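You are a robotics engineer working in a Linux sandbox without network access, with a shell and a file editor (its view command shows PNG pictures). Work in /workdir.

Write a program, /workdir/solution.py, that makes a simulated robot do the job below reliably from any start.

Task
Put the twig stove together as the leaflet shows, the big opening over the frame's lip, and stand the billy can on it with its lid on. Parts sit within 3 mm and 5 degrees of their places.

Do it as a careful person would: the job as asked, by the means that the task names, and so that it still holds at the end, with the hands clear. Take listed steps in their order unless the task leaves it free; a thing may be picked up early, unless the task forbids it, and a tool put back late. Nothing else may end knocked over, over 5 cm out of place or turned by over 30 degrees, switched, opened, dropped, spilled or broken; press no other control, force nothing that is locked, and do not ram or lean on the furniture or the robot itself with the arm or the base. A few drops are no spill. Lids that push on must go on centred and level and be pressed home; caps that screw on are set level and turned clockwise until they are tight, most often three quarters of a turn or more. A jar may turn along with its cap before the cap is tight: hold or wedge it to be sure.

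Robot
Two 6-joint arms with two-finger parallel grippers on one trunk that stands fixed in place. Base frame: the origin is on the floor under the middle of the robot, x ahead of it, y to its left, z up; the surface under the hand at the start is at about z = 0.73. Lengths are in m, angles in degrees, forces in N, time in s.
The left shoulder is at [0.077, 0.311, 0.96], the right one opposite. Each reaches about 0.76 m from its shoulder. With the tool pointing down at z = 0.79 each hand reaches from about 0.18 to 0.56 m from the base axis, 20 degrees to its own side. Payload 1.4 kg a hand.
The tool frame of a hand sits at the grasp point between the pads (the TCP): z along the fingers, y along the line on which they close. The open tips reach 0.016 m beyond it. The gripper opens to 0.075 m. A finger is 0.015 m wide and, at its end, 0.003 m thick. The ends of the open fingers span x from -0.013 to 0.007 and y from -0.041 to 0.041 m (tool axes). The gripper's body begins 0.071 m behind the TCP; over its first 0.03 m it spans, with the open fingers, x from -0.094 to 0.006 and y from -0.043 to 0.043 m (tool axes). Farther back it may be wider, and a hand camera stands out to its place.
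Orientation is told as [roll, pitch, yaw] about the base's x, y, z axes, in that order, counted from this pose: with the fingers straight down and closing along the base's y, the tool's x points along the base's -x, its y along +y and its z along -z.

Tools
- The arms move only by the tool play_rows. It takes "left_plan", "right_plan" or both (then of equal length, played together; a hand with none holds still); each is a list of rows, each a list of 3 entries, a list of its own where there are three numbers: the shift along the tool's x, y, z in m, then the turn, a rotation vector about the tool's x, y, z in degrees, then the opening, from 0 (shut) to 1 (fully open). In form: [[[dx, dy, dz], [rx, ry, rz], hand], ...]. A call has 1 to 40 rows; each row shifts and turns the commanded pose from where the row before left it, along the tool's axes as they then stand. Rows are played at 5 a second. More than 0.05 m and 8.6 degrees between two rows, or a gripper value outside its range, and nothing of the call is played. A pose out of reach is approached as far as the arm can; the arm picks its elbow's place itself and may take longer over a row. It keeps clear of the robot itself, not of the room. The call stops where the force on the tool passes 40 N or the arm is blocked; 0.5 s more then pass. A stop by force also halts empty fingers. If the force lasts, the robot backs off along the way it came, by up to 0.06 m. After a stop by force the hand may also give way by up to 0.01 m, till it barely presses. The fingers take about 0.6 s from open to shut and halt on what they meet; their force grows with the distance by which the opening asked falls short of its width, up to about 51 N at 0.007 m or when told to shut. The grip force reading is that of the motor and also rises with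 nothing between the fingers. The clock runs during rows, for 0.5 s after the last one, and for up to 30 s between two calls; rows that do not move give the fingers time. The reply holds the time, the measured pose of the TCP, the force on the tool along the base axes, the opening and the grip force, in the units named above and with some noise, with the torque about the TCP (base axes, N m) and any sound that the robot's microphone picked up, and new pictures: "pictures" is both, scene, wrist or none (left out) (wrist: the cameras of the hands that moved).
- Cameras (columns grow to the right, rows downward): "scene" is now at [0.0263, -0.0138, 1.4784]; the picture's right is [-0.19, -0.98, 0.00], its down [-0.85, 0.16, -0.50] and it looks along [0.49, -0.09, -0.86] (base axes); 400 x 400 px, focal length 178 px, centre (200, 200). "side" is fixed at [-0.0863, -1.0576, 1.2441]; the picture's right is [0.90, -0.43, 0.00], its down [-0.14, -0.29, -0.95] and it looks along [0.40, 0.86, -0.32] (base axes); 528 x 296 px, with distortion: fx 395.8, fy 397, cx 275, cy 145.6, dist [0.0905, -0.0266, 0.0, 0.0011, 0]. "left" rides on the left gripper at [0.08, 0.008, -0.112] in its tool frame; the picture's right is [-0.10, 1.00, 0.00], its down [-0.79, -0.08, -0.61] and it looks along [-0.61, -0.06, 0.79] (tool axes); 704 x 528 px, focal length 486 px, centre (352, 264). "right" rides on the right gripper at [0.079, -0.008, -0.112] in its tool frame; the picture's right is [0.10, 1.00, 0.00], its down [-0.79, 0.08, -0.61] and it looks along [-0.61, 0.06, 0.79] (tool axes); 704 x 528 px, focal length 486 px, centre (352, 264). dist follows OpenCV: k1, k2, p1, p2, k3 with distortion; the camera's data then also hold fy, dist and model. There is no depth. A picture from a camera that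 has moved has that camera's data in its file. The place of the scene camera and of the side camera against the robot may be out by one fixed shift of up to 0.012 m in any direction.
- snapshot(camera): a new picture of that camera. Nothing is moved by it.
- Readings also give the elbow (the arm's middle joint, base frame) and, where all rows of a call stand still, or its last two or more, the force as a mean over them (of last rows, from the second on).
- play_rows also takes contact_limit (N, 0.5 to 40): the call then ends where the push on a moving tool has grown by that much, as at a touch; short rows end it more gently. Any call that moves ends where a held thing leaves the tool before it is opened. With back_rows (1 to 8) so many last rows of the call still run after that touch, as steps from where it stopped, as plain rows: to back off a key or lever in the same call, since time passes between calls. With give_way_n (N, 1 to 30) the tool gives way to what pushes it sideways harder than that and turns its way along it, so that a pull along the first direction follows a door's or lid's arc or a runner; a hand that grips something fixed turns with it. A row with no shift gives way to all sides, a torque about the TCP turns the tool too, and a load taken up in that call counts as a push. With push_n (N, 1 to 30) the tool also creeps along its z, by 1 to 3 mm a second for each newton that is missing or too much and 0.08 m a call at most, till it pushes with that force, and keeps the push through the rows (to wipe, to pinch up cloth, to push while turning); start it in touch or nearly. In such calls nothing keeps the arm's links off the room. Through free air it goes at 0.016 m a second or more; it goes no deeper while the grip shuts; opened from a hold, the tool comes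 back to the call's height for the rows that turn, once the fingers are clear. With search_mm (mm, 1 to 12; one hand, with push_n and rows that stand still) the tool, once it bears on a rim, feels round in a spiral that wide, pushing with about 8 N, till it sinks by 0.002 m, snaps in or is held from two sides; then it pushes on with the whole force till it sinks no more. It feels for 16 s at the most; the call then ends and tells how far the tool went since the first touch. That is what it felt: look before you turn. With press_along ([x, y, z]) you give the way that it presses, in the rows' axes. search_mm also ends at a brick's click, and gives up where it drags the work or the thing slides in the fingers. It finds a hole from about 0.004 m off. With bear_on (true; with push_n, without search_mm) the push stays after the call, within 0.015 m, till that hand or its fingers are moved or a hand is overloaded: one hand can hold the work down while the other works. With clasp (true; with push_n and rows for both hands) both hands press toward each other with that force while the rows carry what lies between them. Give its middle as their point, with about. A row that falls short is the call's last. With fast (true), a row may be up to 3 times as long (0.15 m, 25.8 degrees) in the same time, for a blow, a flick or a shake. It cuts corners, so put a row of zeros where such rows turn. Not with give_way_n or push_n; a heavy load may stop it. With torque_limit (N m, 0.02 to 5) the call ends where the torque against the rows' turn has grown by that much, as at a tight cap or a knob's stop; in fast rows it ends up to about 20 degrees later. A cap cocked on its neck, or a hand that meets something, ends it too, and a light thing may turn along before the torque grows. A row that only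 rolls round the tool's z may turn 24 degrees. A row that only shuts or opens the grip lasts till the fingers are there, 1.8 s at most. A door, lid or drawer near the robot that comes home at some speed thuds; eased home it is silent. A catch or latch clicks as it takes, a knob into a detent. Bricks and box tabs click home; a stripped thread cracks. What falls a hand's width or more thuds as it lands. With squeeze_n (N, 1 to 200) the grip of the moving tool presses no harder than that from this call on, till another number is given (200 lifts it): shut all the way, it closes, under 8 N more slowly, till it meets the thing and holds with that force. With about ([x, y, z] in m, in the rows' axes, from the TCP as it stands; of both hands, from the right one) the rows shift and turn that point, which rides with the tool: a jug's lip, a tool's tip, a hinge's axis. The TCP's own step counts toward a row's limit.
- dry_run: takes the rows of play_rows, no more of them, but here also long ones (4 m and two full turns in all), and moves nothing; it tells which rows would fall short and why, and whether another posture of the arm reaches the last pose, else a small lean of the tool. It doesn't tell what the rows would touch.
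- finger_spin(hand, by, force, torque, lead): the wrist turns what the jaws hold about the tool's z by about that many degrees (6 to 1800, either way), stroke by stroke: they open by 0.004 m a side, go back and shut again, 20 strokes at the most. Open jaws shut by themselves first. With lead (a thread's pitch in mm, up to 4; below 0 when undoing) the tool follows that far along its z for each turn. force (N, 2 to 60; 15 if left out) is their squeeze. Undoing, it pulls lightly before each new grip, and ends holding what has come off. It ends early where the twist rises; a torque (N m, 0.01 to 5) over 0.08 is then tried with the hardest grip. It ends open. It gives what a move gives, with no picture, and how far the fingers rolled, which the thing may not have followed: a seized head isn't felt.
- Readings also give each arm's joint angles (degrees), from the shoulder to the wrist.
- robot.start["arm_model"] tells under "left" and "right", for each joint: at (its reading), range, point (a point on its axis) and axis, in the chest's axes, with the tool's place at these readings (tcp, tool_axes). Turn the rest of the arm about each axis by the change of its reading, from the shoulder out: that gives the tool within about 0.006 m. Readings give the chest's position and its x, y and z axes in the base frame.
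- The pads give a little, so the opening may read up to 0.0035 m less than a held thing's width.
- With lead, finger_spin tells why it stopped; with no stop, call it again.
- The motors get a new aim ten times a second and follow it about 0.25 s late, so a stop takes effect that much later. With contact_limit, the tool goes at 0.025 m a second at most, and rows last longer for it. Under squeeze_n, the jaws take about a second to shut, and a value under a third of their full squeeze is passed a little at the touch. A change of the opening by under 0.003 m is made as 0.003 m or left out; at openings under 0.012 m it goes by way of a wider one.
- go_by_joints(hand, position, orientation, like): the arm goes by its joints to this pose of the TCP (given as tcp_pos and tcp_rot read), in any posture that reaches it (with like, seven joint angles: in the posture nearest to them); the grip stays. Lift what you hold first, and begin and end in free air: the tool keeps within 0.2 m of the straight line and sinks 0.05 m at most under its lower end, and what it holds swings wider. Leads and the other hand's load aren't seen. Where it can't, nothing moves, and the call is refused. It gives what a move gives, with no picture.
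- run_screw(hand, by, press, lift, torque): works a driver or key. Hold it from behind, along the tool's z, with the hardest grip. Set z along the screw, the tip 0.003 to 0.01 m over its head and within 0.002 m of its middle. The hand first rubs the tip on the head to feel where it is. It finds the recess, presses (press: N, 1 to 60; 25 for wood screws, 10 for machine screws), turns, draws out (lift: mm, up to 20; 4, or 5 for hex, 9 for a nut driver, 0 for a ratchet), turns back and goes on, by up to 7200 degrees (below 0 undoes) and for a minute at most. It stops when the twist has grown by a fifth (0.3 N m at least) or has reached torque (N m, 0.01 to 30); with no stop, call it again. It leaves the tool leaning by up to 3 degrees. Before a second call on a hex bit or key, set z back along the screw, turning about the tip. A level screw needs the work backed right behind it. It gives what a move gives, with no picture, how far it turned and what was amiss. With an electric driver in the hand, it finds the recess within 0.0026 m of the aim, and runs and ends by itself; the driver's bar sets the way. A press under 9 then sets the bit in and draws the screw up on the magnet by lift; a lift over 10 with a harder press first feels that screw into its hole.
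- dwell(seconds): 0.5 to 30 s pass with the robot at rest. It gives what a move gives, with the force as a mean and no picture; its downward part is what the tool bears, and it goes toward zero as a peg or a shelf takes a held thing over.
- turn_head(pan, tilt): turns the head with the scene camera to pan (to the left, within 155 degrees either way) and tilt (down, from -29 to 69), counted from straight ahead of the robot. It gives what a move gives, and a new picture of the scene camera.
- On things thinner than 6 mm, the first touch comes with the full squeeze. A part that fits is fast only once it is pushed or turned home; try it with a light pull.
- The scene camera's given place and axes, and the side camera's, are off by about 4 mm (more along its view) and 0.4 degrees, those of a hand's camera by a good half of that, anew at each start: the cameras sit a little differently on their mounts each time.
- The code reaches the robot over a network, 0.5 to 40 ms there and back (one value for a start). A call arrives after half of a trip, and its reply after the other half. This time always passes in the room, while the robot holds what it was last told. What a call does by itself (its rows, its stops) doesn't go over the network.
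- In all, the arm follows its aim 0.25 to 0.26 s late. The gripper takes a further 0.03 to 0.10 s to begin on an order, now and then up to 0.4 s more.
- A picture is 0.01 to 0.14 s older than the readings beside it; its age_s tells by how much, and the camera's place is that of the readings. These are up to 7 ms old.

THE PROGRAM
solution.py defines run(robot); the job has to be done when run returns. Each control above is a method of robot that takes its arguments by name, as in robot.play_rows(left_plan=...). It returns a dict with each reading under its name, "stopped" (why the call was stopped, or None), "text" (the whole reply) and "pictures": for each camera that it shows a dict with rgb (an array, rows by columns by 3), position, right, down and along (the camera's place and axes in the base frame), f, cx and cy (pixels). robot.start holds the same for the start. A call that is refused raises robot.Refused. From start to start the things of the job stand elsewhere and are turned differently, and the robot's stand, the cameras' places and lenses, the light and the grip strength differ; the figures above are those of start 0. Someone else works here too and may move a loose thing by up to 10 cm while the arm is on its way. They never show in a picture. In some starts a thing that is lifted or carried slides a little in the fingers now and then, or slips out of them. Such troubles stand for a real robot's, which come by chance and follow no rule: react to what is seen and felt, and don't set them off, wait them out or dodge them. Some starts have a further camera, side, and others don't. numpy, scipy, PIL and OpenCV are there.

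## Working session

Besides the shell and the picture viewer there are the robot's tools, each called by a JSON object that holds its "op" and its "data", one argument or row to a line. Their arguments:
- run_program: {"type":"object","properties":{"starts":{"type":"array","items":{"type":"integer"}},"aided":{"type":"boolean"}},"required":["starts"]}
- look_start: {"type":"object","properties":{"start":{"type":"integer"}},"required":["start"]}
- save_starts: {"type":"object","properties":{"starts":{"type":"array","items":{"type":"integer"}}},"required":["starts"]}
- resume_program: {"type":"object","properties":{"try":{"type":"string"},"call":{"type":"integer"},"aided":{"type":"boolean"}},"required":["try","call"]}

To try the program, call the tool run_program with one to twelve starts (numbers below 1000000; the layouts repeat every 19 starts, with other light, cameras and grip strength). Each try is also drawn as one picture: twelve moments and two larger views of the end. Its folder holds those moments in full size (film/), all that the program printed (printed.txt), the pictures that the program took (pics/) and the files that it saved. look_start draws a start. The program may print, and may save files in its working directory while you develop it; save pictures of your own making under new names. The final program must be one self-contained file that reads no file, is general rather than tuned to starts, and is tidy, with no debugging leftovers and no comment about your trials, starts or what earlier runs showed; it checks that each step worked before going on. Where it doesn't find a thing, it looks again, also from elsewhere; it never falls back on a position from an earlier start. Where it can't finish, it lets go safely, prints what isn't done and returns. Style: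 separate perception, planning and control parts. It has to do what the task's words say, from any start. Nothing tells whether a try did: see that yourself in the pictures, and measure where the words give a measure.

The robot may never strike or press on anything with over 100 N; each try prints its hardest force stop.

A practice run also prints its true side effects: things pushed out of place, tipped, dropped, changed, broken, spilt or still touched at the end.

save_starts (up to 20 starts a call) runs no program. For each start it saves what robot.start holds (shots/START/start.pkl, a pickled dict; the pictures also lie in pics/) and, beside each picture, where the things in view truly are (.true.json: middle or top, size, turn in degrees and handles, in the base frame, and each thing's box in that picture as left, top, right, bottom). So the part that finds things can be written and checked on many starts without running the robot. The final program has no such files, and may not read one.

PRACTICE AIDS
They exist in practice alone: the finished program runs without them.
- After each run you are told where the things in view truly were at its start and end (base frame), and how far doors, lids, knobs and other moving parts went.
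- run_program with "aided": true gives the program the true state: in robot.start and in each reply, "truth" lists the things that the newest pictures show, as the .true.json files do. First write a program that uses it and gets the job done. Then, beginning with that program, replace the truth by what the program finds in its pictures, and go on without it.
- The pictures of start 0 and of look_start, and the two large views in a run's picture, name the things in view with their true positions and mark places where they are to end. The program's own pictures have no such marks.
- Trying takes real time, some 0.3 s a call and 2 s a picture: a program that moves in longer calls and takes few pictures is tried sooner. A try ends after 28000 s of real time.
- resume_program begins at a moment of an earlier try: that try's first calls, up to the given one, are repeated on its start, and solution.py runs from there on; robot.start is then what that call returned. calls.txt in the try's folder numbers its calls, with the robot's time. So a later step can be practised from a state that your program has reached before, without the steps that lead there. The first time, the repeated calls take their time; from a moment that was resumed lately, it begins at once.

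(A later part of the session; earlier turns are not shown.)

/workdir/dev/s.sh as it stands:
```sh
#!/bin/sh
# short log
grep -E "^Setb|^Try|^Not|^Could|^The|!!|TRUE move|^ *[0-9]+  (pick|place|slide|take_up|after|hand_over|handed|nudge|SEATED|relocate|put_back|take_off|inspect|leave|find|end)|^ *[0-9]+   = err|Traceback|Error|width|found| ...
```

```bash
cd /workdir; dev/s.sh 024_start105 200; echo; cut -c1-230 runs/025_start109/trace.txt | head -120
```

```text
 307  relocate vent plate 
 342    likeliest 253
 342    found tilt90 slope 15  [([0.499, 0.028, 0.792], 0), ([0.459, 0.097, 0.745], 90), ([0.569, 0.05, 0.792], 0)]
 342  take_up vent plate left m11 grip [-17.3   5.8  97.8] [ 0.  -0.6 -0.8] tool z [ 0.7  0.3 -0.6] open 28
 361   width 5.6
 367  after take_up: width 2.0 [([0.505, 0.029, 0.792], 0), ([0.455, 0.097, 0.832], 56), ([0.575, 0.048, 0.792], 0)]
 367  relocate vent plate 
 375  put_back left 
 488  pick left vent plate tilt36
 499    width 2.2
 504  place left vent plate  at[-52.   0.  12.]
 581   = err [-0.6 -0.2 -0. ] [ 0.2  0.  -0.2] TRUE [-0.4 -0.2  0. ] yaw 0 tilt 0 
 581  SEATED vent plate
 581  end

 476  relocate pot bar 
 483   #1 r rest*:0.68n382 d1.5,0.2 | bar:0.64n138 d4.8,6.7 | frame*:0.82n550 d0.4,0.0 | holder:0.98n237 d0.6,0.2
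 483  pick left pot bar tilt28
 483   grasp left pot bar tilt28
 483    hover left tilt28 30.0 293.3
 489    #2 l rest*:0.63n227 d0.9,0.1 | bar:0.90n86 d0.0,0.0 | frame*:0.81n445 d0.3,0.0 | lid:0.76n97 d1.8,0.2 | can:0.85n156 d0.9,4.6
 491    settle 1 moves -> 0.5
 493    #3 l rest*:0.62n248 d0.6,0.1 | bar:0.65n91 d0.0,0.0 | frame*:0.82n411 d0.5,0.1 | lid:0.74n96 d1.5,0.2 | can:0.82n139 d2.1,0.7
 494    arrive True [-0.9 -0.9 -0.4]
 497    width 1.5
 501   #4 l bar:0.70n59 d0.0,0.0 | frame*:0.80n406 d2.0,0.2 | can:0.80n140 d1.0,0.2 | rest*:0.48/0.49n131 (-22.3) | rest:0.71n62 d1.9,0.1
 501  place left pot bar  at[  0.  24. 104.]
 501   hover left tilt28 26.0 0.0
 522   #5 l frame*:0.81n581 d1.8,0.1 | frame:0.92n132 d1.2,0.1 | bar:0.85n59 d0.0,0.0 | lid:0.74n208 d1.1,0.1 | can:0.76n188 d1.9,5.1
 524   #6 r frame*:0.72n1437 d1.1,0.1 | frame:0.75n402 d0.5,0.1 | bar:0.75n154 d1.8,0.5 | can:0.81n66 d2.6,0.1 | holder:0.99n87 d0.6,0.1 | rest*:0.64n51 d0.5,0.0
 524   = err [-2.5  0.6 48.6] [-0.6  0.5  0.2] TRUE [-1.7  1.  48. ] yaw 0 tilt 1 
 524   align left pot bar frame at[  0.  24. 104.] 14.0
 529    settle 2 moves -> 0.9
 531    #7 l frame*:0.83n854 d1.4,0.2 | frame:0.93n162 d0.6,0.1 | bar:0.94n59 d0.0,0.0 | lid:0.76n210 d1.1,0.1 | can:0.86n114 d0.4,0.0
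 534    #8 r frame*:0.73n1354 d0.1,0.0 | frame:0.76n462 d0.2,0.0 | bar:0.75n154 d0.2,0.1 | can:0.84n67 d0.1,0.0 | holder:0.98n87 d0.2,0.0 | rest*:0.66n53 d0.4,0.0
 534    = err [ 0.   0.5 25.8] [-0.  -0.2 -0.2] TRUE [ 0.3  0.5 25. ] yaw 0 tilt 1 
 537    settle 1 moves -> 0.4
 543   sink from [-0.1  0.4 17.6] to 6: 0.7,0.6,10.6/-2.0 0.3,0.0,6.6/-1.1 -1.4,-1.1,7.1/1.3 1.3,0.7,-0.1/-3.4
 543   seat left pot bar  at[  0.  24. 104.]
 543    sink from [ 1.3  0.7 -0.1] to 3:
 545    settle 1 moves -> 0.7
 546    #9 l frame*:0.76n839 d0.3,0.0 | frame:0.90n163 d0.2,0.1 | bar:0.87n57 d0.0,0.0 | lid:0.74n212 d0.3,0.0 | can:0.69n49 d0.2,0.0
 549    #10 r frame*:0.74n1275 d0.2,0.0 | frame:0.77n424 d0.2,0.0 | bar:0.85n149 d0.4,0.2 | can:0.83n68 d0.1,0.0 | holder:0.94n90 d0.2,0.0 | rest*:0.56/0.47n55 d0.2,0.0
 549    = err [-0.1  0.   3.4] [ 0.   0.  -0.2] TRUE [0.3 0.5 3. ] yaw 0 tilt 1 
 554   bed True [-0.1 -0.   0.8]
 555   #11 l frame*:0.79n830 d0.5,0.1 | frame:0.85n164 d0.2,0.0 | bar:0.93n115 d0.0,0.0 | lid:0.74n207 d0.1,0.0 | can:0.81n91 d0.2,0.1
 558   #12 r frame*:0.74n1449 d0.3,0.0 | frame:0.78n421 d0.3,0.0 | bar:0.86n157 d0.3,1.0 | can:0.83n69 d0.1,0.0 | holder:0.96n90 d0.1,0.0 | rest*:0.60/0.65n54 d0.3,0.0
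 558   = err [-0.2 -0.1  0.7] [-0.9 -0.1 -0.1] TRUE [0.3 0.5 0. ] yaw 0 tilt 0 
 558  pick right pot bar tilt43
 558   grasp right pot bar tilt43
 558    hover right tilt42 30.0 293.3
 565    #13 r rest*:0.50/0.52n138 d2.1,0.3 | bar:0.44n72 (-14.1) | frame*:0.75n194 d0.6,0.1 | holder:0.92n76 d0.3,0.0
Setback: the pot bar is not where it was.
 565  relocate pot bar 
 569   #14 r rest*:0.47/0.55n234 (-35.2) | rest:0.78n104 d4.1,0.5 | bar:0.74n139 d7.4,7.1 | frame*:0.76n461 d0.4,0.1 | holder:0.94n91 d1.5,0.2
 578  slide frame by left/feed plate m12 d[  0. -70.] r-0
 587   grasp left feed plate tilt20
 587    hover left tilt20 30.0 320.0
 591    #15 l frame*:0.73n1244 d2.1,0.3 | plate:0.74n148 d0.0,0.0 | lid:0.74n158 d1.6,0.2 | can:0.88n139 d0.3,0.1 | rest*:0.41/0.43n40 (-0.0)
 593    settle 1 moves -> 1.1
 595    #16 l frame*:0.71n1128 d0.2,0.0 | plate:0.72n133 d0.0,0.0 | lid:0.73n127 d0.7,0.1 | can:0.85n85 d0.5,0.1 | rest*:0.50/0.45n83 d0.2,0.0
 597    arrive True [ 0.3 -0.6 -0.4]
 599    width 1.9
 607   TRUE move of stove frame [  1. -41.   0.] -72.0
 607   dragged [-32.    6.7   1.1] [-0.3  3.9  2.7]
 613  relocate frame 
 619   #17 r frame*:0.80n1138 d3.9,1.0 | frame:0.85n451 d0.3,0.1 | can:0.97n107 d1.6,1.6 | holder:0.85n33 d0.0,0.0 | rest*:0.67n227 d11.2,0.6
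 619  pick left pot bar tilt43
 619   grasp left pot bar tilt43
 619    hover left tilt46 30.0 293.3
 625    #18 l rest*:0.57/0.56n150 d6.3,0.7 | bar:0.38n73 (-19.3) | frame*:0.73n366 d2.3,0.1 | lid:0.86n109 d3.7,0.3
Setback: the pot bar is not where it was.
 625  relocate pot bar 
 630   #19 r rest*:0.46/0.58n275 (-43.2) | rest:0.80n155 d6.5,0.5 | bar:0.72n120 d11.2,12.8 | frame*:0.80n591 d8.5,0.9 | holder:0.97n132 d1.1,0.1
 635  slide frame by right/feed plate m13 d[ 14. -14.] r0
 641   grasp right feed plate tilt8
 641    hover right tilt8 30.0 320.0
 645    #20 r frame*:0.69n1783 d2.3,0.3 | plate:0.66n197 d0.0,0.0 | lid:0.76n117 d1.0,0.2 | can:0.90n92 d4.3,1.9 | rest*:0.38/0.50n64 (-0.0)
 646    settle 1 moves -> 1.2
 648    #21 r frame*:0.70n1717 d4.7,0.6 | plate:0.70n192 d0.0,0.0 | lid:0.72n96 d4.2,0.7 | can:0.95n60 d2.6,0.4 | rest*:0.51/0.65n33 d0.0,0.0
 649    settle 1 moves -> 1.1
 650    arrive True [ 0.8  0.5 -1.8]
 652    width 1.9
 661   TRUE move of stove frame [ 1. -4.  0.] -68.0
 666   TRUE move of stove frame [18. -8.  0.] -71.0
 666   dragged [ 3.8  2.2 -1.5] [-2.2  0.9 -0.1]
 671  relocate frame 
 675   #22 r frame*:0.75n1897 d2.5,0.6 | frame:0.81n365 d1.1,0.5 | can:0.90n131 d5.9,0.5 | holder:0.96n162 d2.4,0.2
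 675  pick left pot bar tilt36
 675   grasp left pot bar tilt36
 675    hover left tilt45 30.0 293.3
 679    #23 l rest*:0.62n156 d1.7,0.2 | bar:0.46n78 (-11.2) | frame*:0.80n246 d0.9,0.1 | lid:0.86n71 d1.7,0.1
Setback: the pot bar is not where it was.
 679  relocate pot bar 
 685   #24 r rest*:0.62/0.60n267 d4.1,0.5 | bar:0.75n139 d4.5,3.1 | frame*:0.75n555 d2.2,0.2 | holder:0.83n77 d3.4,0.3
 685  pick left pot bar tilt36
 685   grasp left pot bar tilt36
 685    hover left tilt43 30.0 293.3
 690    #25 l rest*:0.64n152 d0.6,0.0 | bar:0.71n70 d0.0,0.0 | frame*:0.77n255 d0.7,0.1 | lid:0.87n103 d0.6,0.0
 691    settle 1 moves -> 1.4
 693    #26 l rest*:0.66n161 d0.6,0.1 | bar:0.85n57 d0.0,0.0 | frame*:0.83n223 d0.1,0.0 | lid:0.91n123 d0.2,0.0
 694    settle 1 moves -> 1.3
 695    arrive True [ 0.4 -1.2 -0.3]
 696    TRUE move of bar rest [-6. -1.  0.] -87.0
 696    width 0.0
Setback: the fingers did not get round the pot bar.
 699  relocate pot bar 
 703   #27 l rest*:0.52/0.63n223 d10.8,0.8 | bar:0.75n139 d1.5,6.0 | frame*:0.71n275 d4.0,0.5
 703  pick right pot bar tilt20
 703   grasp right pot bar tilt20
 703    hover right tilt25 30.0 293.3
 712    #28 r rest*:0.46/0.53n140 (-20.2) | rest:0.52/0.81n83 d14.4,0.9 | bar:0.65n91 d0.0,0.0 | frame*:0.81n63 d4.2,0.6 | holder:0.86n65 d2.3,0.4
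 714    settle 2 moves -> 0.8
 715    #29 r rest*:0.54/0.54n207 d0.9,0.1 | bar:0.48n98 d0.0,0.0 | frame*:0.77n47 d0.8,0.1
 717    settle 3 moves -> 0.7
 719    arrive True [-0.5  0.2 -0.2]
 720    TRUE move of bar rest [-8. -2.  0.] -84.0
 720    width 0.0
Setback: the fingers did not get round the pot bar.
 722  relocate pot bar 
 727   #30 l rest*:0.46/0.54n282 (-44.8) | rest:0.60/0.72n161 d9.3,3.3 | bar:0.69n144 d10.0,6.7 | frame*:0.71n443 d4.7,0.5 | can:0.88n113 d1.4,0.3 | holder:0.91n91 d3.3,0.5
 728  pick left pot bar tilt28
 728   grasp left pot bar tilt28
 728    hover left tilt39 30.0 293.3
 735    #31 l rest*:0.49/0.48n153 d0.9,0.1 | bar:0.15n94 (-0.0) | frame*:0.84n232 d0.7,0.1
 738    settle 4 moves -> 1.3
 740    #32 l rest*:0.54/0.51n147 d0.4,0.1 | bar:0.34n61 (-0.0) | frame*:0.90n205 d0.6,0.1
 741    settle 1 moves -> 0.3
 742    settle 1 moves -> 1.5
 742    arrive True [-1.4  0.8 -0.8]
 743    width 0.0
Setback: the fingers did not get round the pot bar.
 745  relocate pot bar 
 752   #33 l rest*:0.46/0.56n237 (-39.6) | rest:0.73n99 d3.9,0.4 | bar:0.46/0.53n139 (-22.6) | frame*:0.82n1135 d0.7,0.1 | lid:0.58/0.58n76 d3.0,0.3 | can:0.84n122 d1.0,0.2
 752   find_fallen pot bar
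```

```bash
cd /workdir; cut -c1-230 runs/025_start109/trace.txt | sed -n '120,160p'; cut -c1-200 runs/024_start105/trace.txt | sed -n '1,45p'; cat dev/pv.py
```

```text
 752   find_fallen pot bar
 760    #34 l frame*:0.80n668 d2.2,0.2 | lid:0.80n71 d1.7,0.1 | can:0.86n218 d3.4,0.6 | holder:0.88n136 d2.9,0.2 | rest:0.73n165 d0.7,0.1
 765    #35 l frame*:0.82n760 d2.8,0.2 | can:0.92n236 d1.6,0.1 | holder:0.89n169 d1.5,0.2 | rest:0.69n165 d0.3,0.0
 770    #36 l frame*:0.86n778 d2.9,0.3 | lid:0.61/0.66n76 d0.6,0.1 | can:0.89n196 d1.6,0.1 | holder:0.98n93 d0.9,0.1 | rest:0.79n134 d0.5,0.0
 775    #37 l frame*:0.80n766 d1.7,0.2 | lid:0.82n212 d2.0,0.2 | holder:0.94n56 d0.5,0.1 | rest:0.79n139 d0.6,0.1
 789    likeliest 101
 789    found at[387.  61. 733.] slope 8  [([0.528, -0.046, 0.843], 0), ([0.346, 0.023, 0.747], 90)]
 789  take_up pot bar left m13 grip [-39.5  14.8  12. ] [ 0.2 -1.  -0. ] tool z [-0.1 -0.1 -1. ] open 40
 789   hover left tilt10 30.0 533.3
 800   #38 l bar:0.53/0.53n171 d2.6,2.8 | frame*:0.74n200 d1.7,0.2 | holder:1.00n35 d1.0,0.2 | rest:0.75n72 d1.1,0.1
 805   settle 6 moves -> 3.2
 806   #39 l bar:0.33/0.33n165 (-37.3) | frame*:0.67n102 d0.9,0.1 | rest:0.83n65 d0.7,0.1
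 806  after take_up: width 39.9 [([0.528, -0.046, 0.843], 0), ([0.346, 0.023, 0.747], 90)]
Setback: the pot bar is not where it was.
 806  relocate pot bar 
 810   #40 l bar:0.53/0.53n171 d2.8,13.5 | frame*:0.77n378 d3.3,0.3 | rest:0.70n56 d1.5,0.3
Setback: no hand can take up what has fallen.
Setback: no hand can take up what has fallen.
Setback: no hand can take up what has fallen.
Setback: no hand can take up what has fallen.
Setback: no hand can take up what has fallen.
Setback: no hand can take up what has fallen.
Setback: no hand can take up what has fallen.
 810  leave
Not done; not in place: pot bar, billy can, lid.
 814  end
 307  relocate vent plate 
 307   find_fallen vent plate
 313    #1 l frame*:0.64n601 d0.5,0.1 | holder*:0.77n185 d0.9,0.1
 318    #2 l frame*:0.72n981 d2.3,0.2 | holder*:0.72n285 d0.5,0.1 | rest*:0.72n181 d0.3,0.0
 323    #3 l frame*:0.77n405 d0.9,0.1 | holder*:0.79n352 d0.4,0.0 | rest*:0.69n123 d0.2,0.0
 327    #4 l frame*:0.75n304 d1.7,0.2 | holder*:0.78n243 d0.4,0.0 | rest*:0.59/0.55n41 d0.4,0.0
 342    likeliest 253
 342    found tilt90 slope 15  [([0.499, 0.028, 0.792], 0), ([0.459, 0.097, 0.745], 90), ([0.569, 0.05, 0.792], 0)]
 342  take_up vent plate left m11 grip [-17.3   5.8  97.8] [ 0.  -0.6 -0.8] tool z [ 0.7  0.3 -0.6] open 28
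 342   hover left tilt52 30.0 370.0
 354   #5 l plate:0.85n137 d2.7,1.2 | frame*:0.79n320 d1.1,0.1 | holder*:0.79n136 d0.3,0.0 | rest*:0.70n67 d0.4,0.0
 355   settle 1 moves -> 0.9
 357   #6 l plate:0.81n156 d0.8,0.1 | frame*:0.81n242 d0.2,0.0 | holder*:0.72n108 d0.3,0.0 | rest*:0.82n60 d0.2,0.0
 358   arrive True [ 1.   1.4 -1.2]
 361   width 5.6
 367  after take_up: width 2.0 [([0.505, 0.029, 0.792], 0), ([0.455, 0.097, 0.832], 56), ([0.575, 0.048, 0.792], 0)]
 367  relocate vent plate 
 375   #7 r plate:0.81n292 d3.9,0.8 | frame*:0.70n1044 d3.2,0.5 | holder*:0.82n211 d2.3,0.3
 375  put_back left 
 375   place left vent plate  at[ 0. 25.  6.]
 375    hover left tilt3 28.0 0.0
 393    #8 l holder*:0.83n339 d1.4,0.1 | holder:0.99n134 d1.1,0.1 | plate:0.67n125 d0.0,0.0 | frame*:0.72n247 d0.9,0.1 | rest*:0.94n119 d0.4,0.1
 395    #9 r holder*:0.86n314 d1.6,0.1 | holder:0.85n163 d0.3,0.1 | plate:0.75n219 d2.5,0.3 | frame*:0.66n357 d0.3,0.1
 395    = err [-2.7  3.7 46.8] [ 0.2  0.9 -0.1] TRUE [-2.5  4.2 84.9] yaw 0 tilt 4 
 395    align left vent plate plate holder at[ 0. 25.  6.] 16.0
 402     settle 3 moves -> 4.9
 404     #10 l holder*:0.83n326 d0.8,0.1 | holder:0.98n130 d0.9,0.1 | plate:0.66n127 d0.0,0.0 | frame*:0.79n200 d0.5,0.1 | rest*:0.97n123 d0.4,0.1
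 406     #11 r holder*:0.84n314 d0.1,0.0 | holder:0.82n162 d0.1,0.1 | plate:0.83n259 d0.5,0.3 | frame*:0.63n357 d0.3,0.0
 406     = err [-0.1  5.7 28.2] [ 0.1 -0.2  0.2] TRUE [-1.1  6.2 66.8] yaw 0 tilt 4 
 409     settle 2 moves -> 1.0
 410     #12 l holder*:0.84n339 d0.2,0.0 | holder:0.99n135 d0.3,0.0 | plate:0.79n126 d0.0,0.0 | frame*:0.63n207 d0.4,0.0 | rest*:0.94n105 d0.3,0.0
 412     #13 r holder*:0.84n313 d0.1,0.0 | holder:0.84n161 d0.2,0.0 | plate:0.77n265 d0.3,0.1 | frame*:0.64n354 d0.2,0.0
 412     = err [-1.   1.  26.8] [-0.4  0.   0. ] TRUE [-1.8  1.2 65. ] yaw 0 tilt 3 
 415     settle 1 moves -> 0.2
 420    sink from [-0.1  0.9 20.1] to 8: 0.7,0.6,16.2/1.1 0.2,0.7,15.0/4.9 0.4,0.6,14.6/9.5
 420    align left vent plate plate holder at[ 0. 25.  6.] 16.0
 422     settle 1 moves -> 0.5
 424     #14 l holder*:0.83n333 d0.3,0.0 | holder:0.97n130 d0.1,0.0 | plate:0.79n126 d0.0,0.0 | frame*:0.66n207 d0.4,0.0 | rest*:0.96n102 d0.3,0.0
 427     #15 r holder*:0.82n316 d0.1,0.0 | holder:0.82n164 d0.1,0.1 | plate:0.77n267 d0.1,0.1 | frame*:0.62/0.69n350 d0.2,0.0
 427     = err [-0.2  0.5 25.7] [-0.5  0.2  0.1] TRUE [-0.8  1.  64. ] yaw 0 tilt 3 
 436     settle 6 moves -> 4.8
 440    sink from [ 1.6  5.3 21.9] to 8: 0.0,1.6,15.6/-1.5 0.3,1.1,14.9/2.8 -0.4,1.4,14.6/7.6
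 440    align left vent plate plate holder at[ 0. 25.  6.] 16.0
 445     settle 3 moves -> 2.3
 446     #16 l holder*:0.82n333 d0.3,0.0 | holder:0.98n129 d0.4,0.1 | plate:0.88n127 d0.0,0.0 | frame*:0.72n224 d0.4,0.0 | rest*:0.90n96 d0.4,0.0
"""pv.py RUN:n,n ... raw pictures"""
from rb import *
ims=[]
for a in sys.argv[1:]:
    run,ns=a.split(':');L,M=mont.load(run);R={r['n']:r for r in L if 'n' in r}
    for n in ns.split(','):
        r=R[int(n)];ims.append(mont.bright(cv2.imdecode(r['pic']['rgb'],1)))
        print(n,[(t['name'],t['centre'],t['yaw'],t.get('tilt')) for t in r['truth'] or [] if ('plate' in t['name'] or 'bar' in t['name']) and t.get('tilt',0)>4])
mont.save(mont.grid(ims,2))
```

```bash
cd /workdir; ls src dev runs | head -150; wc -l src/*; cat build.sh
```

```text
dev:
b1.py
b2.py
b3.py
b4.py
base0.py
bl.py
bt.py
c1.py
cal.py
cfg.json
dry.py
dv.py
e.py
e1.py
e2.py
e3.py
e4.py
e5.py
e6.py
e7.py
e8.py
ed.py
f1.py
fake.py
fs.py
hook.py
hook2.py
id1.py
id1s.py
id2.py
id2s.py
kin.py
kin0.py
kin_inc.py
l1.py
lay.py
lib.py
look_inc.py
m1.py
m2.py
m3.py
m4.py
mods.py
mont.py
mv.py
o1.txt
p1.py
p2.py
p3.py
p4.py
pt.py
pv.py
q1.py
q2.py
rb.py
rs.py
s.sh
show.py
sr.py
st.py
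t.py
t1.py
t2.py
t3.py
t4.py
t5.py
t6.py
t7.py
t8.py
u0.py
u1.py
u2.py
u3.py
u4.py
u5.py
u6.py
u7.py
vis0.py
w1.py
w10.py
w11.py
w12.py
w2.py
w3.py
w4.py
w5.py
w6.py
w7.py
w8.py
w9.py
x1.py
z1.py
z2.py

runs:
002_start1
003_start0
004_start14
005_start14
006_start14
007_start14
008_start9
009_start19
009_start20
009_start21
009_start22
009_start23
009_start24
009_start25
009_start26
009_start27
009_start28
010_start29
010_start31
010_start32
010_start34
010_start35
010_start36
011_start8
012_start8
013_start8
014_start8
015_start8
016_start0
016_start1
016_start15
016_start2
017_start0
018_start0
018_start1
018_start2
019_start0
019_start1
019_start15
019_start2
020_start15
020_start16
020_start3
020_start4
020_start5
020_start6
020_start7
020_start9
021_start10
021_start11
021_start12
021_start13
021_start14
021_start17
   113 src/01_geometry.py
   114 src/02_kinematics.py
   203 src/03_shapes.py
   191 src/04_vision.py
    57 src/05_survey.py
   335 src/06_world.py
   117 src/06x_fallen.py
   512 src/07_plan.py
   116 src/07x_rescue.py
   249 src/08_control.py
   639 src/09_job.py
  2646 total
#!/bin/sh
cd /workdir; cat src/0*.py > solution.py; [ "$1" = final ] || cat dev/hook.py >> solution.py; [ "$1" = drop ] && cat dev/hook2.py >> solution.py; python3 -c "import ast;ast.parse(open('solution.py').read())"
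```

```bash
cd /workdir; cat src/01* src/02* src/03*
```

```text
"""Put the twig stove together and stand the billy can on it, lid on.

Perception  fits edge models of the parts to the hand cameras' pictures and keeps one Kalman filter
            over the places of all things and over the errors of both arms.
Planning    picks the building site, the grips, the views and collision-free paths.
Control     plays paths on the soft arms and trims them by their readings.
The job     takes the leaflet's steps in order and checks each one.

Poses are 4x4 matrices in metres. A small motion is a 6-vector: shift, then rotation vector.
"""
import copy
import functools
import itertools
from collections import Counter, namedtuple

import cv2
import numpy as np
from scipy.sparse.csgraph import dijkstra
from scipy.spatial import ConvexHull, KDTree
from scipy.spatial.distance import cdist
from scipy.spatial.transform import Rotation

MM = 0.001
DEG = np.pi / 180
BENCH_Z = 0.73
LEFT, RIGHT = 'left', 'right'


class Failure(Exception):
    """A step that did not work."""


# ======================================================================================================
# Geometry
# ======================================================================================================

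def pose(rotation, position):
    result = np.eye(4)
    result[:3, :3], result[:3, 3] = rotation, position
    return result


def shift(x=0.0, y=0.0, z=0.0):
    return pose(np.eye(3), (x, y, z))


def turn(axis, degrees):
    return twist(np.eye(6)[3 + 'xyz'.index(axis)] * degrees * DEG)


def twist(motion):
    """The pose of a small motion, or the poses of many."""
    motion = np.asarray(motion, float)
    result = np.zeros(motion.shape[:-1] + (4, 4))
    result[..., :3, :3] = Rotation.from_rotvec(motion[..., 3:]).as_matrix()
    result[..., :3, 3], result[..., 3, 3] = motion[..., :3], 1
    return result


def motion_between(a, b):
    """The motion, in a's axes, that takes pose a to pose b."""
    step = inverse(a) @ b
    return np.r_[step[:3, 3], Rotation.from_matrix(step[:3, :3]).as_rotvec()]


def inverse(a):
    return pose(a[:3, :3].T, -a[:3, :3].T @ a[:3, 3])


def apply(a, points):
    return points @ np.swapaxes(a[..., :3, :3], -1, -2) + (a[..., None, :3, 3] if a.ndim > 2 else a[:3, 3])


def adjoint(a):
    """Carries a small motion from a's axes to those that a is given in."""
    result = np.zeros((6, 6))
    result[:3, :3] = result[3:, 3:] = a[:3, :3]
    result[:3, 3:] = np.cross(a[:3, 3], a[:3, :3].T).T
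    return result


def line(a, b, count):
    """Poses from a (left out) straight to b."""
    return a @ twist(np.linspace(0, 1, count + 1)[1:, None] * motion_between(a, b))


def gap(a, b):
    """How far apart two poses are, a turn counted by what it does 6 cm from the middle."""
    motion = motion_between(a, b)
    return np.hypot(np.linalg.norm(motion[:3]), 0.06 * np.linalg.norm(motion[3:]))


def raised(a, height):
    return shift(z=height) @ a


def on_bench(x, y, yaw):
    return shift(x, y, BENCH_Z) @ turn('z', yaw)


def yaw_of(a):
    return np.arctan2(a[1, 0], a[0, 0]) / DEG


def upright(a):
    """The pose on the bench that is nearest to a."""
    return on_bench(*a[:2, 3], yaw_of(a))


def spread(millimetres, degrees):
    """Covariance of a small motion from its standard deviations (one or three of each)."""
    return np.diag(np.r_[np.ones(3) * millimetres * MM, np.ones(3) * degrees * DEG] ** 2)


# ======================================================================================================
# The arms' kinematics and shape
# ======================================================================================================

TOOL_DOWN = np.diag([-1.0, 1.0, -1.0, 1.0])
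SHOULDER = {LEFT: np.array([0.06, 0.3, 0.96]), RIGHT: np.array([0.06, -0.3, 0.96])}
SHOULDER_LINK, UPPER_ARM, WRIST_LINK = 0.02, 0.264, 0.074
FOREARM, FOREARM_BEND = np.hypot(0.245, 0.06), np.arctan2(0.06, 0.245)
WRIST_TO_TCP = np.array([0.044, 0.0, 0.1663])
JOINT_LOW = np.array([-100, -40, 21, -88, -86, -118]) * DEG
JOINT_HIGH = np.array([100, 118, 165, 88, 86, 118]) * DEG
FULL_OPENING = 0.075
PAD_MIDDLE = 0.007                                   # ahead of the TCP

Chain = namedtuple('Chain', 'tool points axes')


def _rotations(axis, angles):
    i, j = (axis + 1) % 3, (axis + 2) % 3
    result = np.zeros(np.shape(angles) + (3, 3))
    result[..., axis, axis] = 1
    result[..., i, i] = result[..., j, j] = np.cos(angles)
    result[..., j, i], result[..., i, j] = np.sin(angles), -np.sin(angles)
    return result


def _turned(x, y, angle):
    cos, sin = np.cos(angle), np.sin(angle)
    return cos * x - sin * y, sin * x + cos * y


def _span(elbow):
    return np.sqrt(UPPER_ARM ** 2 + FOREARM ** 2 + 2 * UPPER_ARM * FOREARM * np.cos(elbow - FOREARM_BEND))


def forward(side, joints):
    """Tool pose, joint points and joint axes for one or many sets of six joint angles."""
    swing, shoulder, elbow, pitch, bend, roll = np.moveaxis(joints, -1, 0)
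    base = _rotations(2, swing)
    upper = base @ _rotations(1, shoulder)
    fore = base @ _rotations(1, shoulder + elbow - FOREARM_BEND)
    link = base @ _rotations(1, shoulder + elbow + pitch - np.pi)
    wrist = link @ _rotations(0, bend)
    points = [SHOULDER[side] + 0 * base[..., 0]]
    for step in (SHOULDER_LINK * base[..., 0], UPPER_ARM * upper[..., 2], FOREARM * fore[..., 2],
                 -WRIST_LINK * link[..., 2], 0):
        points.append(points[-1] + step)
    tool = np.zeros(np.shape(swing) + (4, 4))
    tool[..., :3, :3] = wrist @ _rotations(2, roll) @ TOOL_DOWN[:3, :3]
    tool[..., :3, 3], tool[..., 3, 3] = points[-1] + tool[..., :3, :3] @ WRIST_TO_TCP, 1
    axes = [base[..., 2], base[..., 1], base[..., 1], base[..., 1], link[..., 0], wrist[..., 2]]
    return Chain(tool, np.stack(points, -2), np.stack(axes, -2))


def backward(side, tool, offset=0.0):
    """Joint angles for one or many tool poses, and their slack (below 0: out of reach).

    The slack is the least of the degrees left to the limits of joints that read offset too low, and of
    the stretch left in the arm, counted in steps of 1.5 mm.
    """
    wrist = tool[..., :3, 3] - tool[..., :3, :3] @ WRIST_TO_TCP - SHOULDER[side]
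    swing = np.arctan2(wrist[..., 1], wrist[..., 0])
    (xx, xy), (zx, zy) = (_turned(tool[..., 0, k], tool[..., 1, k], -swing) for k in (0, 2))
    bend, lean = np.arcsin(np.clip(zy, -1, 1)), np.arctan2(-zx, -tool[..., 2, 2])
    xz, xx = _turned(tool[..., 2, 0], xx, -lean)
    roll = np.arctan2(-_turned(xy, xz, -bend)[0], -xx)
    out = np.hypot(wrist[..., 0], wrist[..., 1]) - SHOULDER_LINK + WRIST_LINK * np.sin(lean)
    up = wrist[..., 2] + WRIST_LINK * np.cos(lean)
    span = np.hypot(out, up)
    fold = np.arccos(np.clip((span ** 2 - UPPER_ARM ** 2 - FOREARM ** 2) / (2 * UPPER_ARM * FOREARM), -1, 1))
    shoulder = np.arctan2(out, up) - np.arctan2(FOREARM * np.sin(fold), UPPER_ARM + FOREARM * np.cos(fold))
    elbow = fold + FOREARM_BEND
    joints = np.stack([swing, shoulder, elbow, lean - shoulder - elbow + np.pi, bend, roll], -1)
    read = joints - offset
    slack = np.minimum(read - JOINT_LOW, JOINT_HIGH - read).min(-1) / DEG
    stretch = _span(JOINT_LOW[2]) - _span(read[..., 2]) - np.maximum(span - UPPER_ARM - FOREARM, 0)
    return joints, np.minimum(slack, stretch / (1.5 * MM))


def jacobian(side, joints):
    """The tool's small motion, in base axes about the base's origin, for each joint's turn."""
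    chain = forward(side, joints)
    return np.hstack([np.cross(chain.points, chain.axes), chain.axes]).T


def gravity_levers(side, joints):
    """The lever with which the arm's own weight turns each joint."""
    chain = forward(side, joints)
    hand = apply(chain.tool, np.array([[-0.04, 0.0, -0.12]]))
    forearm = chain.points[..., 2:4, :].mean(-2, keepdims=True)
    middles = hand + np.array([0, 0.4, 0.4, 0, 0, 0])[:, None] * (forearm - hand)
    return (np.cross(middles - chain.points, (0, 0, -1)) * chain.axes).sum(-1)


FINGER_BALLS = np.array([(0, 2, 12, 4), (-1, 3, 3, 6), (-3, 4, -8, 8), (-4, 5, -20, 10), (-3, 7, -35, 11),
                         (-20, 6, -33, 10), (-4, 9, -53, 13), (-28, 9, -51, 13), (-54, 8, -56, 12),
                         (-80, 8, -62, 12)]) * MM
HAND_BALLS = np.array([(x, y, -77, 19) for x in (-8, -44, -80) for y in (-30, 0, 30)]
                      + [(-44, 0, z, 35) for z in (-105, -135, -166, -190)]
                      + [(88, 0, -123, 31), (50, 0, -123, 14), (10, 0, -123, 14)]) * MM


def arm_balls(side, joints, opening, load=()):
    """Centres and radii of balls that stand for an arm in one or many postures; load is in tool axes."""
    chain = forward(side, joints)
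    finger = FINGER_BALLS + (0, opening * FULL_OPENING / 2, 0, 0)
    hand = np.vstack([finger, finger * (1, -1, 1, 1), HAND_BALLS, np.reshape(load, (-1, 4))])
    elbow, wrist, centre = (chain.points[..., k, :] for k in (2, 3, 4))
    links = [elbow + (wrist - elbow) * t for t in (0, 0.25, 0.5, 0.75, 1)]
    links.append(centre + 0.056 * chain.axes[..., 4, :])
    centres = np.concatenate([apply(chain.tool, hand[:, :3]), np.stack(links, -2)], -2)
    return centres, np.r_[hand[:, 3], 0.06, 0.05, 0.045, 0.045, 0.042, 0.04]


# ======================================================================================================
# The kit: shapes (in mm here, in m once built) and the places that the leaflet shows
# ======================================================================================================

Mark = namedtuple('Mark', 'shape turns rest')


class Shape:
    """A thing's edges for the cameras, and its bulk for sight lines and clearance."""

    def __init__(self, symmetry=1, sheet=False):
        self.symmetry, self.sheet, self.mark = symmetry, sheet, None
        self.look_alikes = []                            # other poses in which it shows much the same edges
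        self.points, self.directions = np.zeros((0, 3)), np.zeros((0, 3))
        self.boxes, self.rounds = np.zeros((0, 3, 2)), []

    def edges(self, corners, closed=False):
        corners = np.array(list(corners) + list(corners[:1]) * closed, float) * MM
        for a, b in zip(corners, corners[1:]):
            length = np.linalg.norm(b - a)
            count = max(1, round(length / (3 * MM)))
            self.points = np.vstack([self.points, a + (b - a) * (np.arange(count)[:, None] + 0.5) / count])
            self.directions = np.vstack([self.directions, np.tile((b - a) / length, (count, 1))])

    def circle(self, centre, radius, axes=(0, 1)):
        angles = np.linspace(0, 2 * np.pi, max(12, round(2 * radius)), endpoint=False)[:, None]
        u, v = np.eye(3)[list(axes)]
        outward, along = np.cos(angles) * u + np.sin(angles) * v, np.cos(angles) * v - np.sin(angles) * u
        self.points = np.vstack([self.points, (centre + radius * outward) * MM])
        self.directions = np.vstack([self.directions, along])

    def bulk(self, x, y, z):
        self.boxes = np.vstack([self.boxes, np.sort([[x, y, z]]) * MM])

    def box(self, x, y, z):
        self.bulk(x, y, z)
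        plan = [(x[0], y[0]), (x[1], y[0]), (x[1], y[1]), (x[0], y[1])]
        for height in z:
            self.edges([(*corner, height) for corner in plan], closed=True)
        for corner in plan:
            self.edges([(*corner, height) for height in z])

    def cylinder(self, radius, z, hollow=False):
        self.rounds.append((radius * MM, z[0] * MM, z[1] * MM, hollow))
        for height in z:
            self.circle((0, 0, height), radius)

    def marked_box(self, x, y, z, turns):
        """Adds the one box that tells which of so many turns an otherwise regular thing has."""
        self.mark = Mark(Shape(), turns, copy.copy(self))
        self.mark.shape.box(x, y, z)
        self.box(x, y, z)

    def outline(self, eye):
        """Edge points and their directions, with the flanks of round parts as seen from eye."""
        points, directions = [self.points], [self.directions]
        for radius, low, high, _ in self.rounds:
            heights = np.arange(low + 3 * MM, high - 2 * MM, 2 * MM)[:, None]
            half = np.arccos(radius / max(np.hypot(*eye[:2]), radius))
            for angle in np.arctan2(eye[1], eye[0]) + np.array([-half, half]):
                points.append(radius * np.array([np.cos(angle), np.sin(angle), 0]) + heights * (0, 0, 1))
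                directions.append(0 * heights + (0, 0, 1))
        return np.vstack(points), np.vstack(directions)

    @property
    def middle(self):
        """The pose of a sheet's middle."""
        return shift(*self.boxes[0].mean(1))

    @property
    def half(self):
        """Half a sheet's width, thickness and height."""
        return np.diff(self.boxes[0]).ravel() / 2

    def edge_on(self, eye):
        """Whether eye sees too little of a sheet's face to tell its pose."""
        return self.sheet and abs(eye[1]) < 0.2 * np.linalg.norm(eye - self.points.mean(0))

    def hides(self, eye, points):
        """Which points the shape hides from eye."""
        rays = eye - points
        rays[abs(rays) < 1e-9] = 1e-9
        inside = 0.1 * MM
        low = (self.boxes[:, :, 0] + inside - points[:, None]) / rays[:, None]
        high = (self.boxes[:, :, 1] - inside - points[:, None]) / rays[:, None]
        enter, leave = np.minimum(low, high).max(2), np.maximum(low, high).min(2)
        hidden = ((enter < leave) & (leave > 0) & (enter < 1)).any(1)
        for radius, bottom, top, hollow in self.rounds:
            square = (rays[:, :2] ** 2).sum(1)
            middle = -(rays[:, :2] * points[:, :2]).sum(1) / square
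            reach = middle ** 2 - ((points[:, :2] ** 2).sum(1) - (radius - inside) ** 2) / square
            walls = middle + np.sqrt(np.maximum(reach, 0)) * [[-1], [1]]
            ends = np.sort(([[bottom + inside], [top - inside]] - points[:, 2]) / rays[:, 2], 0)
            if hollow:
                met = ((walls > np.maximum(ends[0], 0)) & (walls < np.minimum(ends[1], 1))).any(0)
            else:
                met = np.maximum(np.maximum(walls[0], ends[0]), 0) < np.minimum(np.minimum(walls[1], ends[1]), 1)
            hidden |= met & (reach > 0)
        return hidden

    def distance(self, points):
        """Distance of points from the bulk, below 0 inside it."""
        beyond = [np.maximum(box[:, 0] - points, points - box[:, 1]) for box in self.boxes]
        for radius, bottom, top, hollow in self.rounds:
            outside = np.hypot(points[..., 0], points[..., 1]) - radius
            beyond.append(np.stack([np.maximum(outside, -outside - 3 * MM) if hollow else outside,
                                    np.maximum(bottom - points[..., 2], points[..., 2] - top)], -1))
        return np.min([np.linalg.norm(np.maximum(b, 0), axis=-1) + np.minimum(b.max(-1), 0) for b in beyond], 0)

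    def skeleton(self):
        """Edge points that lie about 16 mm apart."""
        cells = np.round(self.points / (16 * MM))
        outer_first = np.argsort(-np.linalg.norm(self.points - self.points.mean(0), axis=1))
        return self.points[outer_first[np.unique(cells[outer_first], axis=0, return_index=True)[1]]]


def frame_shape():
    shape = Shape()
    shape.box((-62, 62), (-62, 62), (8, 12))
    for a, b in itertools.product((-1, 1), repeat=2):
        shape.bulk((45 * a, 59 * a), (45 * b, 59 * b), (12, 99))
        for x, y in ((59, 59), (59, 45), (45, 59), (45, 45), (45, 50.6), (45, 53.4), (50.6, 45), (53.4, 45)):
            shape.edges([(a * x, b * y, 14), (a * x, b * y, 96)])
        for z in (12, 100):
            shape.edges([(45 * a, 59 * b, z), (59 * a, 59 * b, z), (59 * a, 45 * b, z)])
    shape.marked_box((-39, 39), (-98, -95), (8, 19.5), turns=4)
    shape.bulk((-39, 39), (-98, -62), (8, 10))
    for x, z in itertools.product((-39, 39), (8, 10)):
        shape.edges([(x, -95, z), (x, -62, z)])
    return shape


def grate_shape():
    shape = Shape(symmetry=2)
    for y in range(-39, 40, 13):
        shape.box((-49, 49), (y - 4, y + 4), (15, 17.5))
    for x in (-41.5, 41.5):
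        shape.box((x - 1.5, x + 1.5), (-49, 49), (0, 15))
    shape.box((-3.1, 3.1), (-13, 13), (17.5, 37.6))
    return shape


def plate_shape(feed):
    shape = Shape(symmetry=2, sheet=True)
    notch = ((-4, 100), (-1.7, 97.5), (-1.7, 92), (1.7, 92), (1.7, 97.5), (4, 100))
    top = [] if feed else [(middle + x, z) for middle in (-24, 24) for x, z in notch]
    for y in (-1, 1):
        shape.edges([(x, y, z) for x, z in [(-49.5, 0), (-49.5, 100), *top, (49.5, 100), (49.5, 0)]], closed=True)
        for x, z in itertools.product(range(-32, 33, 16), (11,) if feed else (11, 78)):
            shape.circle((x, y, z), 3.7, axes=(0, 2))
        for a, b in [((-25, 30), (25, 30)), ((-25, 74), (25, 74)), ((-30, 35), (-30, 69)), ((30, 35), (30, 69))] * feed:
            shape.edges([(a[0], y, a[1]), (b[0], y, b[1])])
    shape.bulk((-49.5, 49.5), (-1, 1), (0, 100))
    return shape


def bar_shape():
    shape = Shape(symmetry=2, sheet=True)
    half = [(55, 0), (58, -6), (64, -6), (64, 24)]
    for y in (-1, 1):
        shape.edges([(x, y, z) for x, z in half + [(-x, z) for x, z in half[::-1]]], closed=True)
    shape.bulk((-64, 64), (-1, 1), (0, 24))
    return shape


def can_shape():
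    shape = Shape()
    shape.cylinder(44, (2, 68), hollow=True)
    for z in (3, 68):
        shape.circle((0, 0, z), 41.1)
    shape.marked_box((44, 84.8), (-6.5, 6.5), (46.5, 55.8), turns=24)
    return shape


def lid_shape():
    shape = Shape(symmetry=0)
    for radius, heights in ((40.2, (0.4, 7)), (44.75, (7.1, 9.8)), (6.8, (10, 18)), (9.7, (18, 29.6))):
        shape.cylinder(radius, heights)
    return shape


def block_shape(width, depth, height, symmetry):
    shape = Shape(symmetry)
    shape.box((-width / 2, width / 2), (-depth / 2, depth / 2), (0, height))
    return shape


FRAME, GRATE, BAR, CAN, LID = frame_shape(), grate_shape(), bar_shape(), can_shape(), lid_shape()
FEED_PLATE, VENT_PLATE = plate_shape(feed=True), plate_shape(feed=False)
RACK, REST = block_shape(124.8, 189.4, 22, symmetry=1), block_shape(80, 70, 15.6, symmetry=2)

RACK_SLOTS = [shift(0, y * MM, 6 * MM) @ turn('x', 2.4) for y in (-75, -25, 25, 75)]
RACK.look_alikes = [shift(0, y * MM) @ turn('z', angle) for y in (0, -50, 50) for angle in (0, 180)][1:]
REST_SLOTS = [shift(0, y * MM, 7.6 * MM) for y in (-21, 21)]

GRATE_SEAT = shift(z=12 * MM)
FEED_SEAT, *VENT_SEATS = (turn('z', angle) @ shift(0, -52 * MM, 12 * MM) for angle in (0, 90, 180, 270))
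BAR_SEATS = [shift(0, y * MM, 104 * MM) for y in (-24, 24)]
CAN_SEAT = shift(z=128 * MM)
LID_SEAT = shift(z=61 * MM)
```

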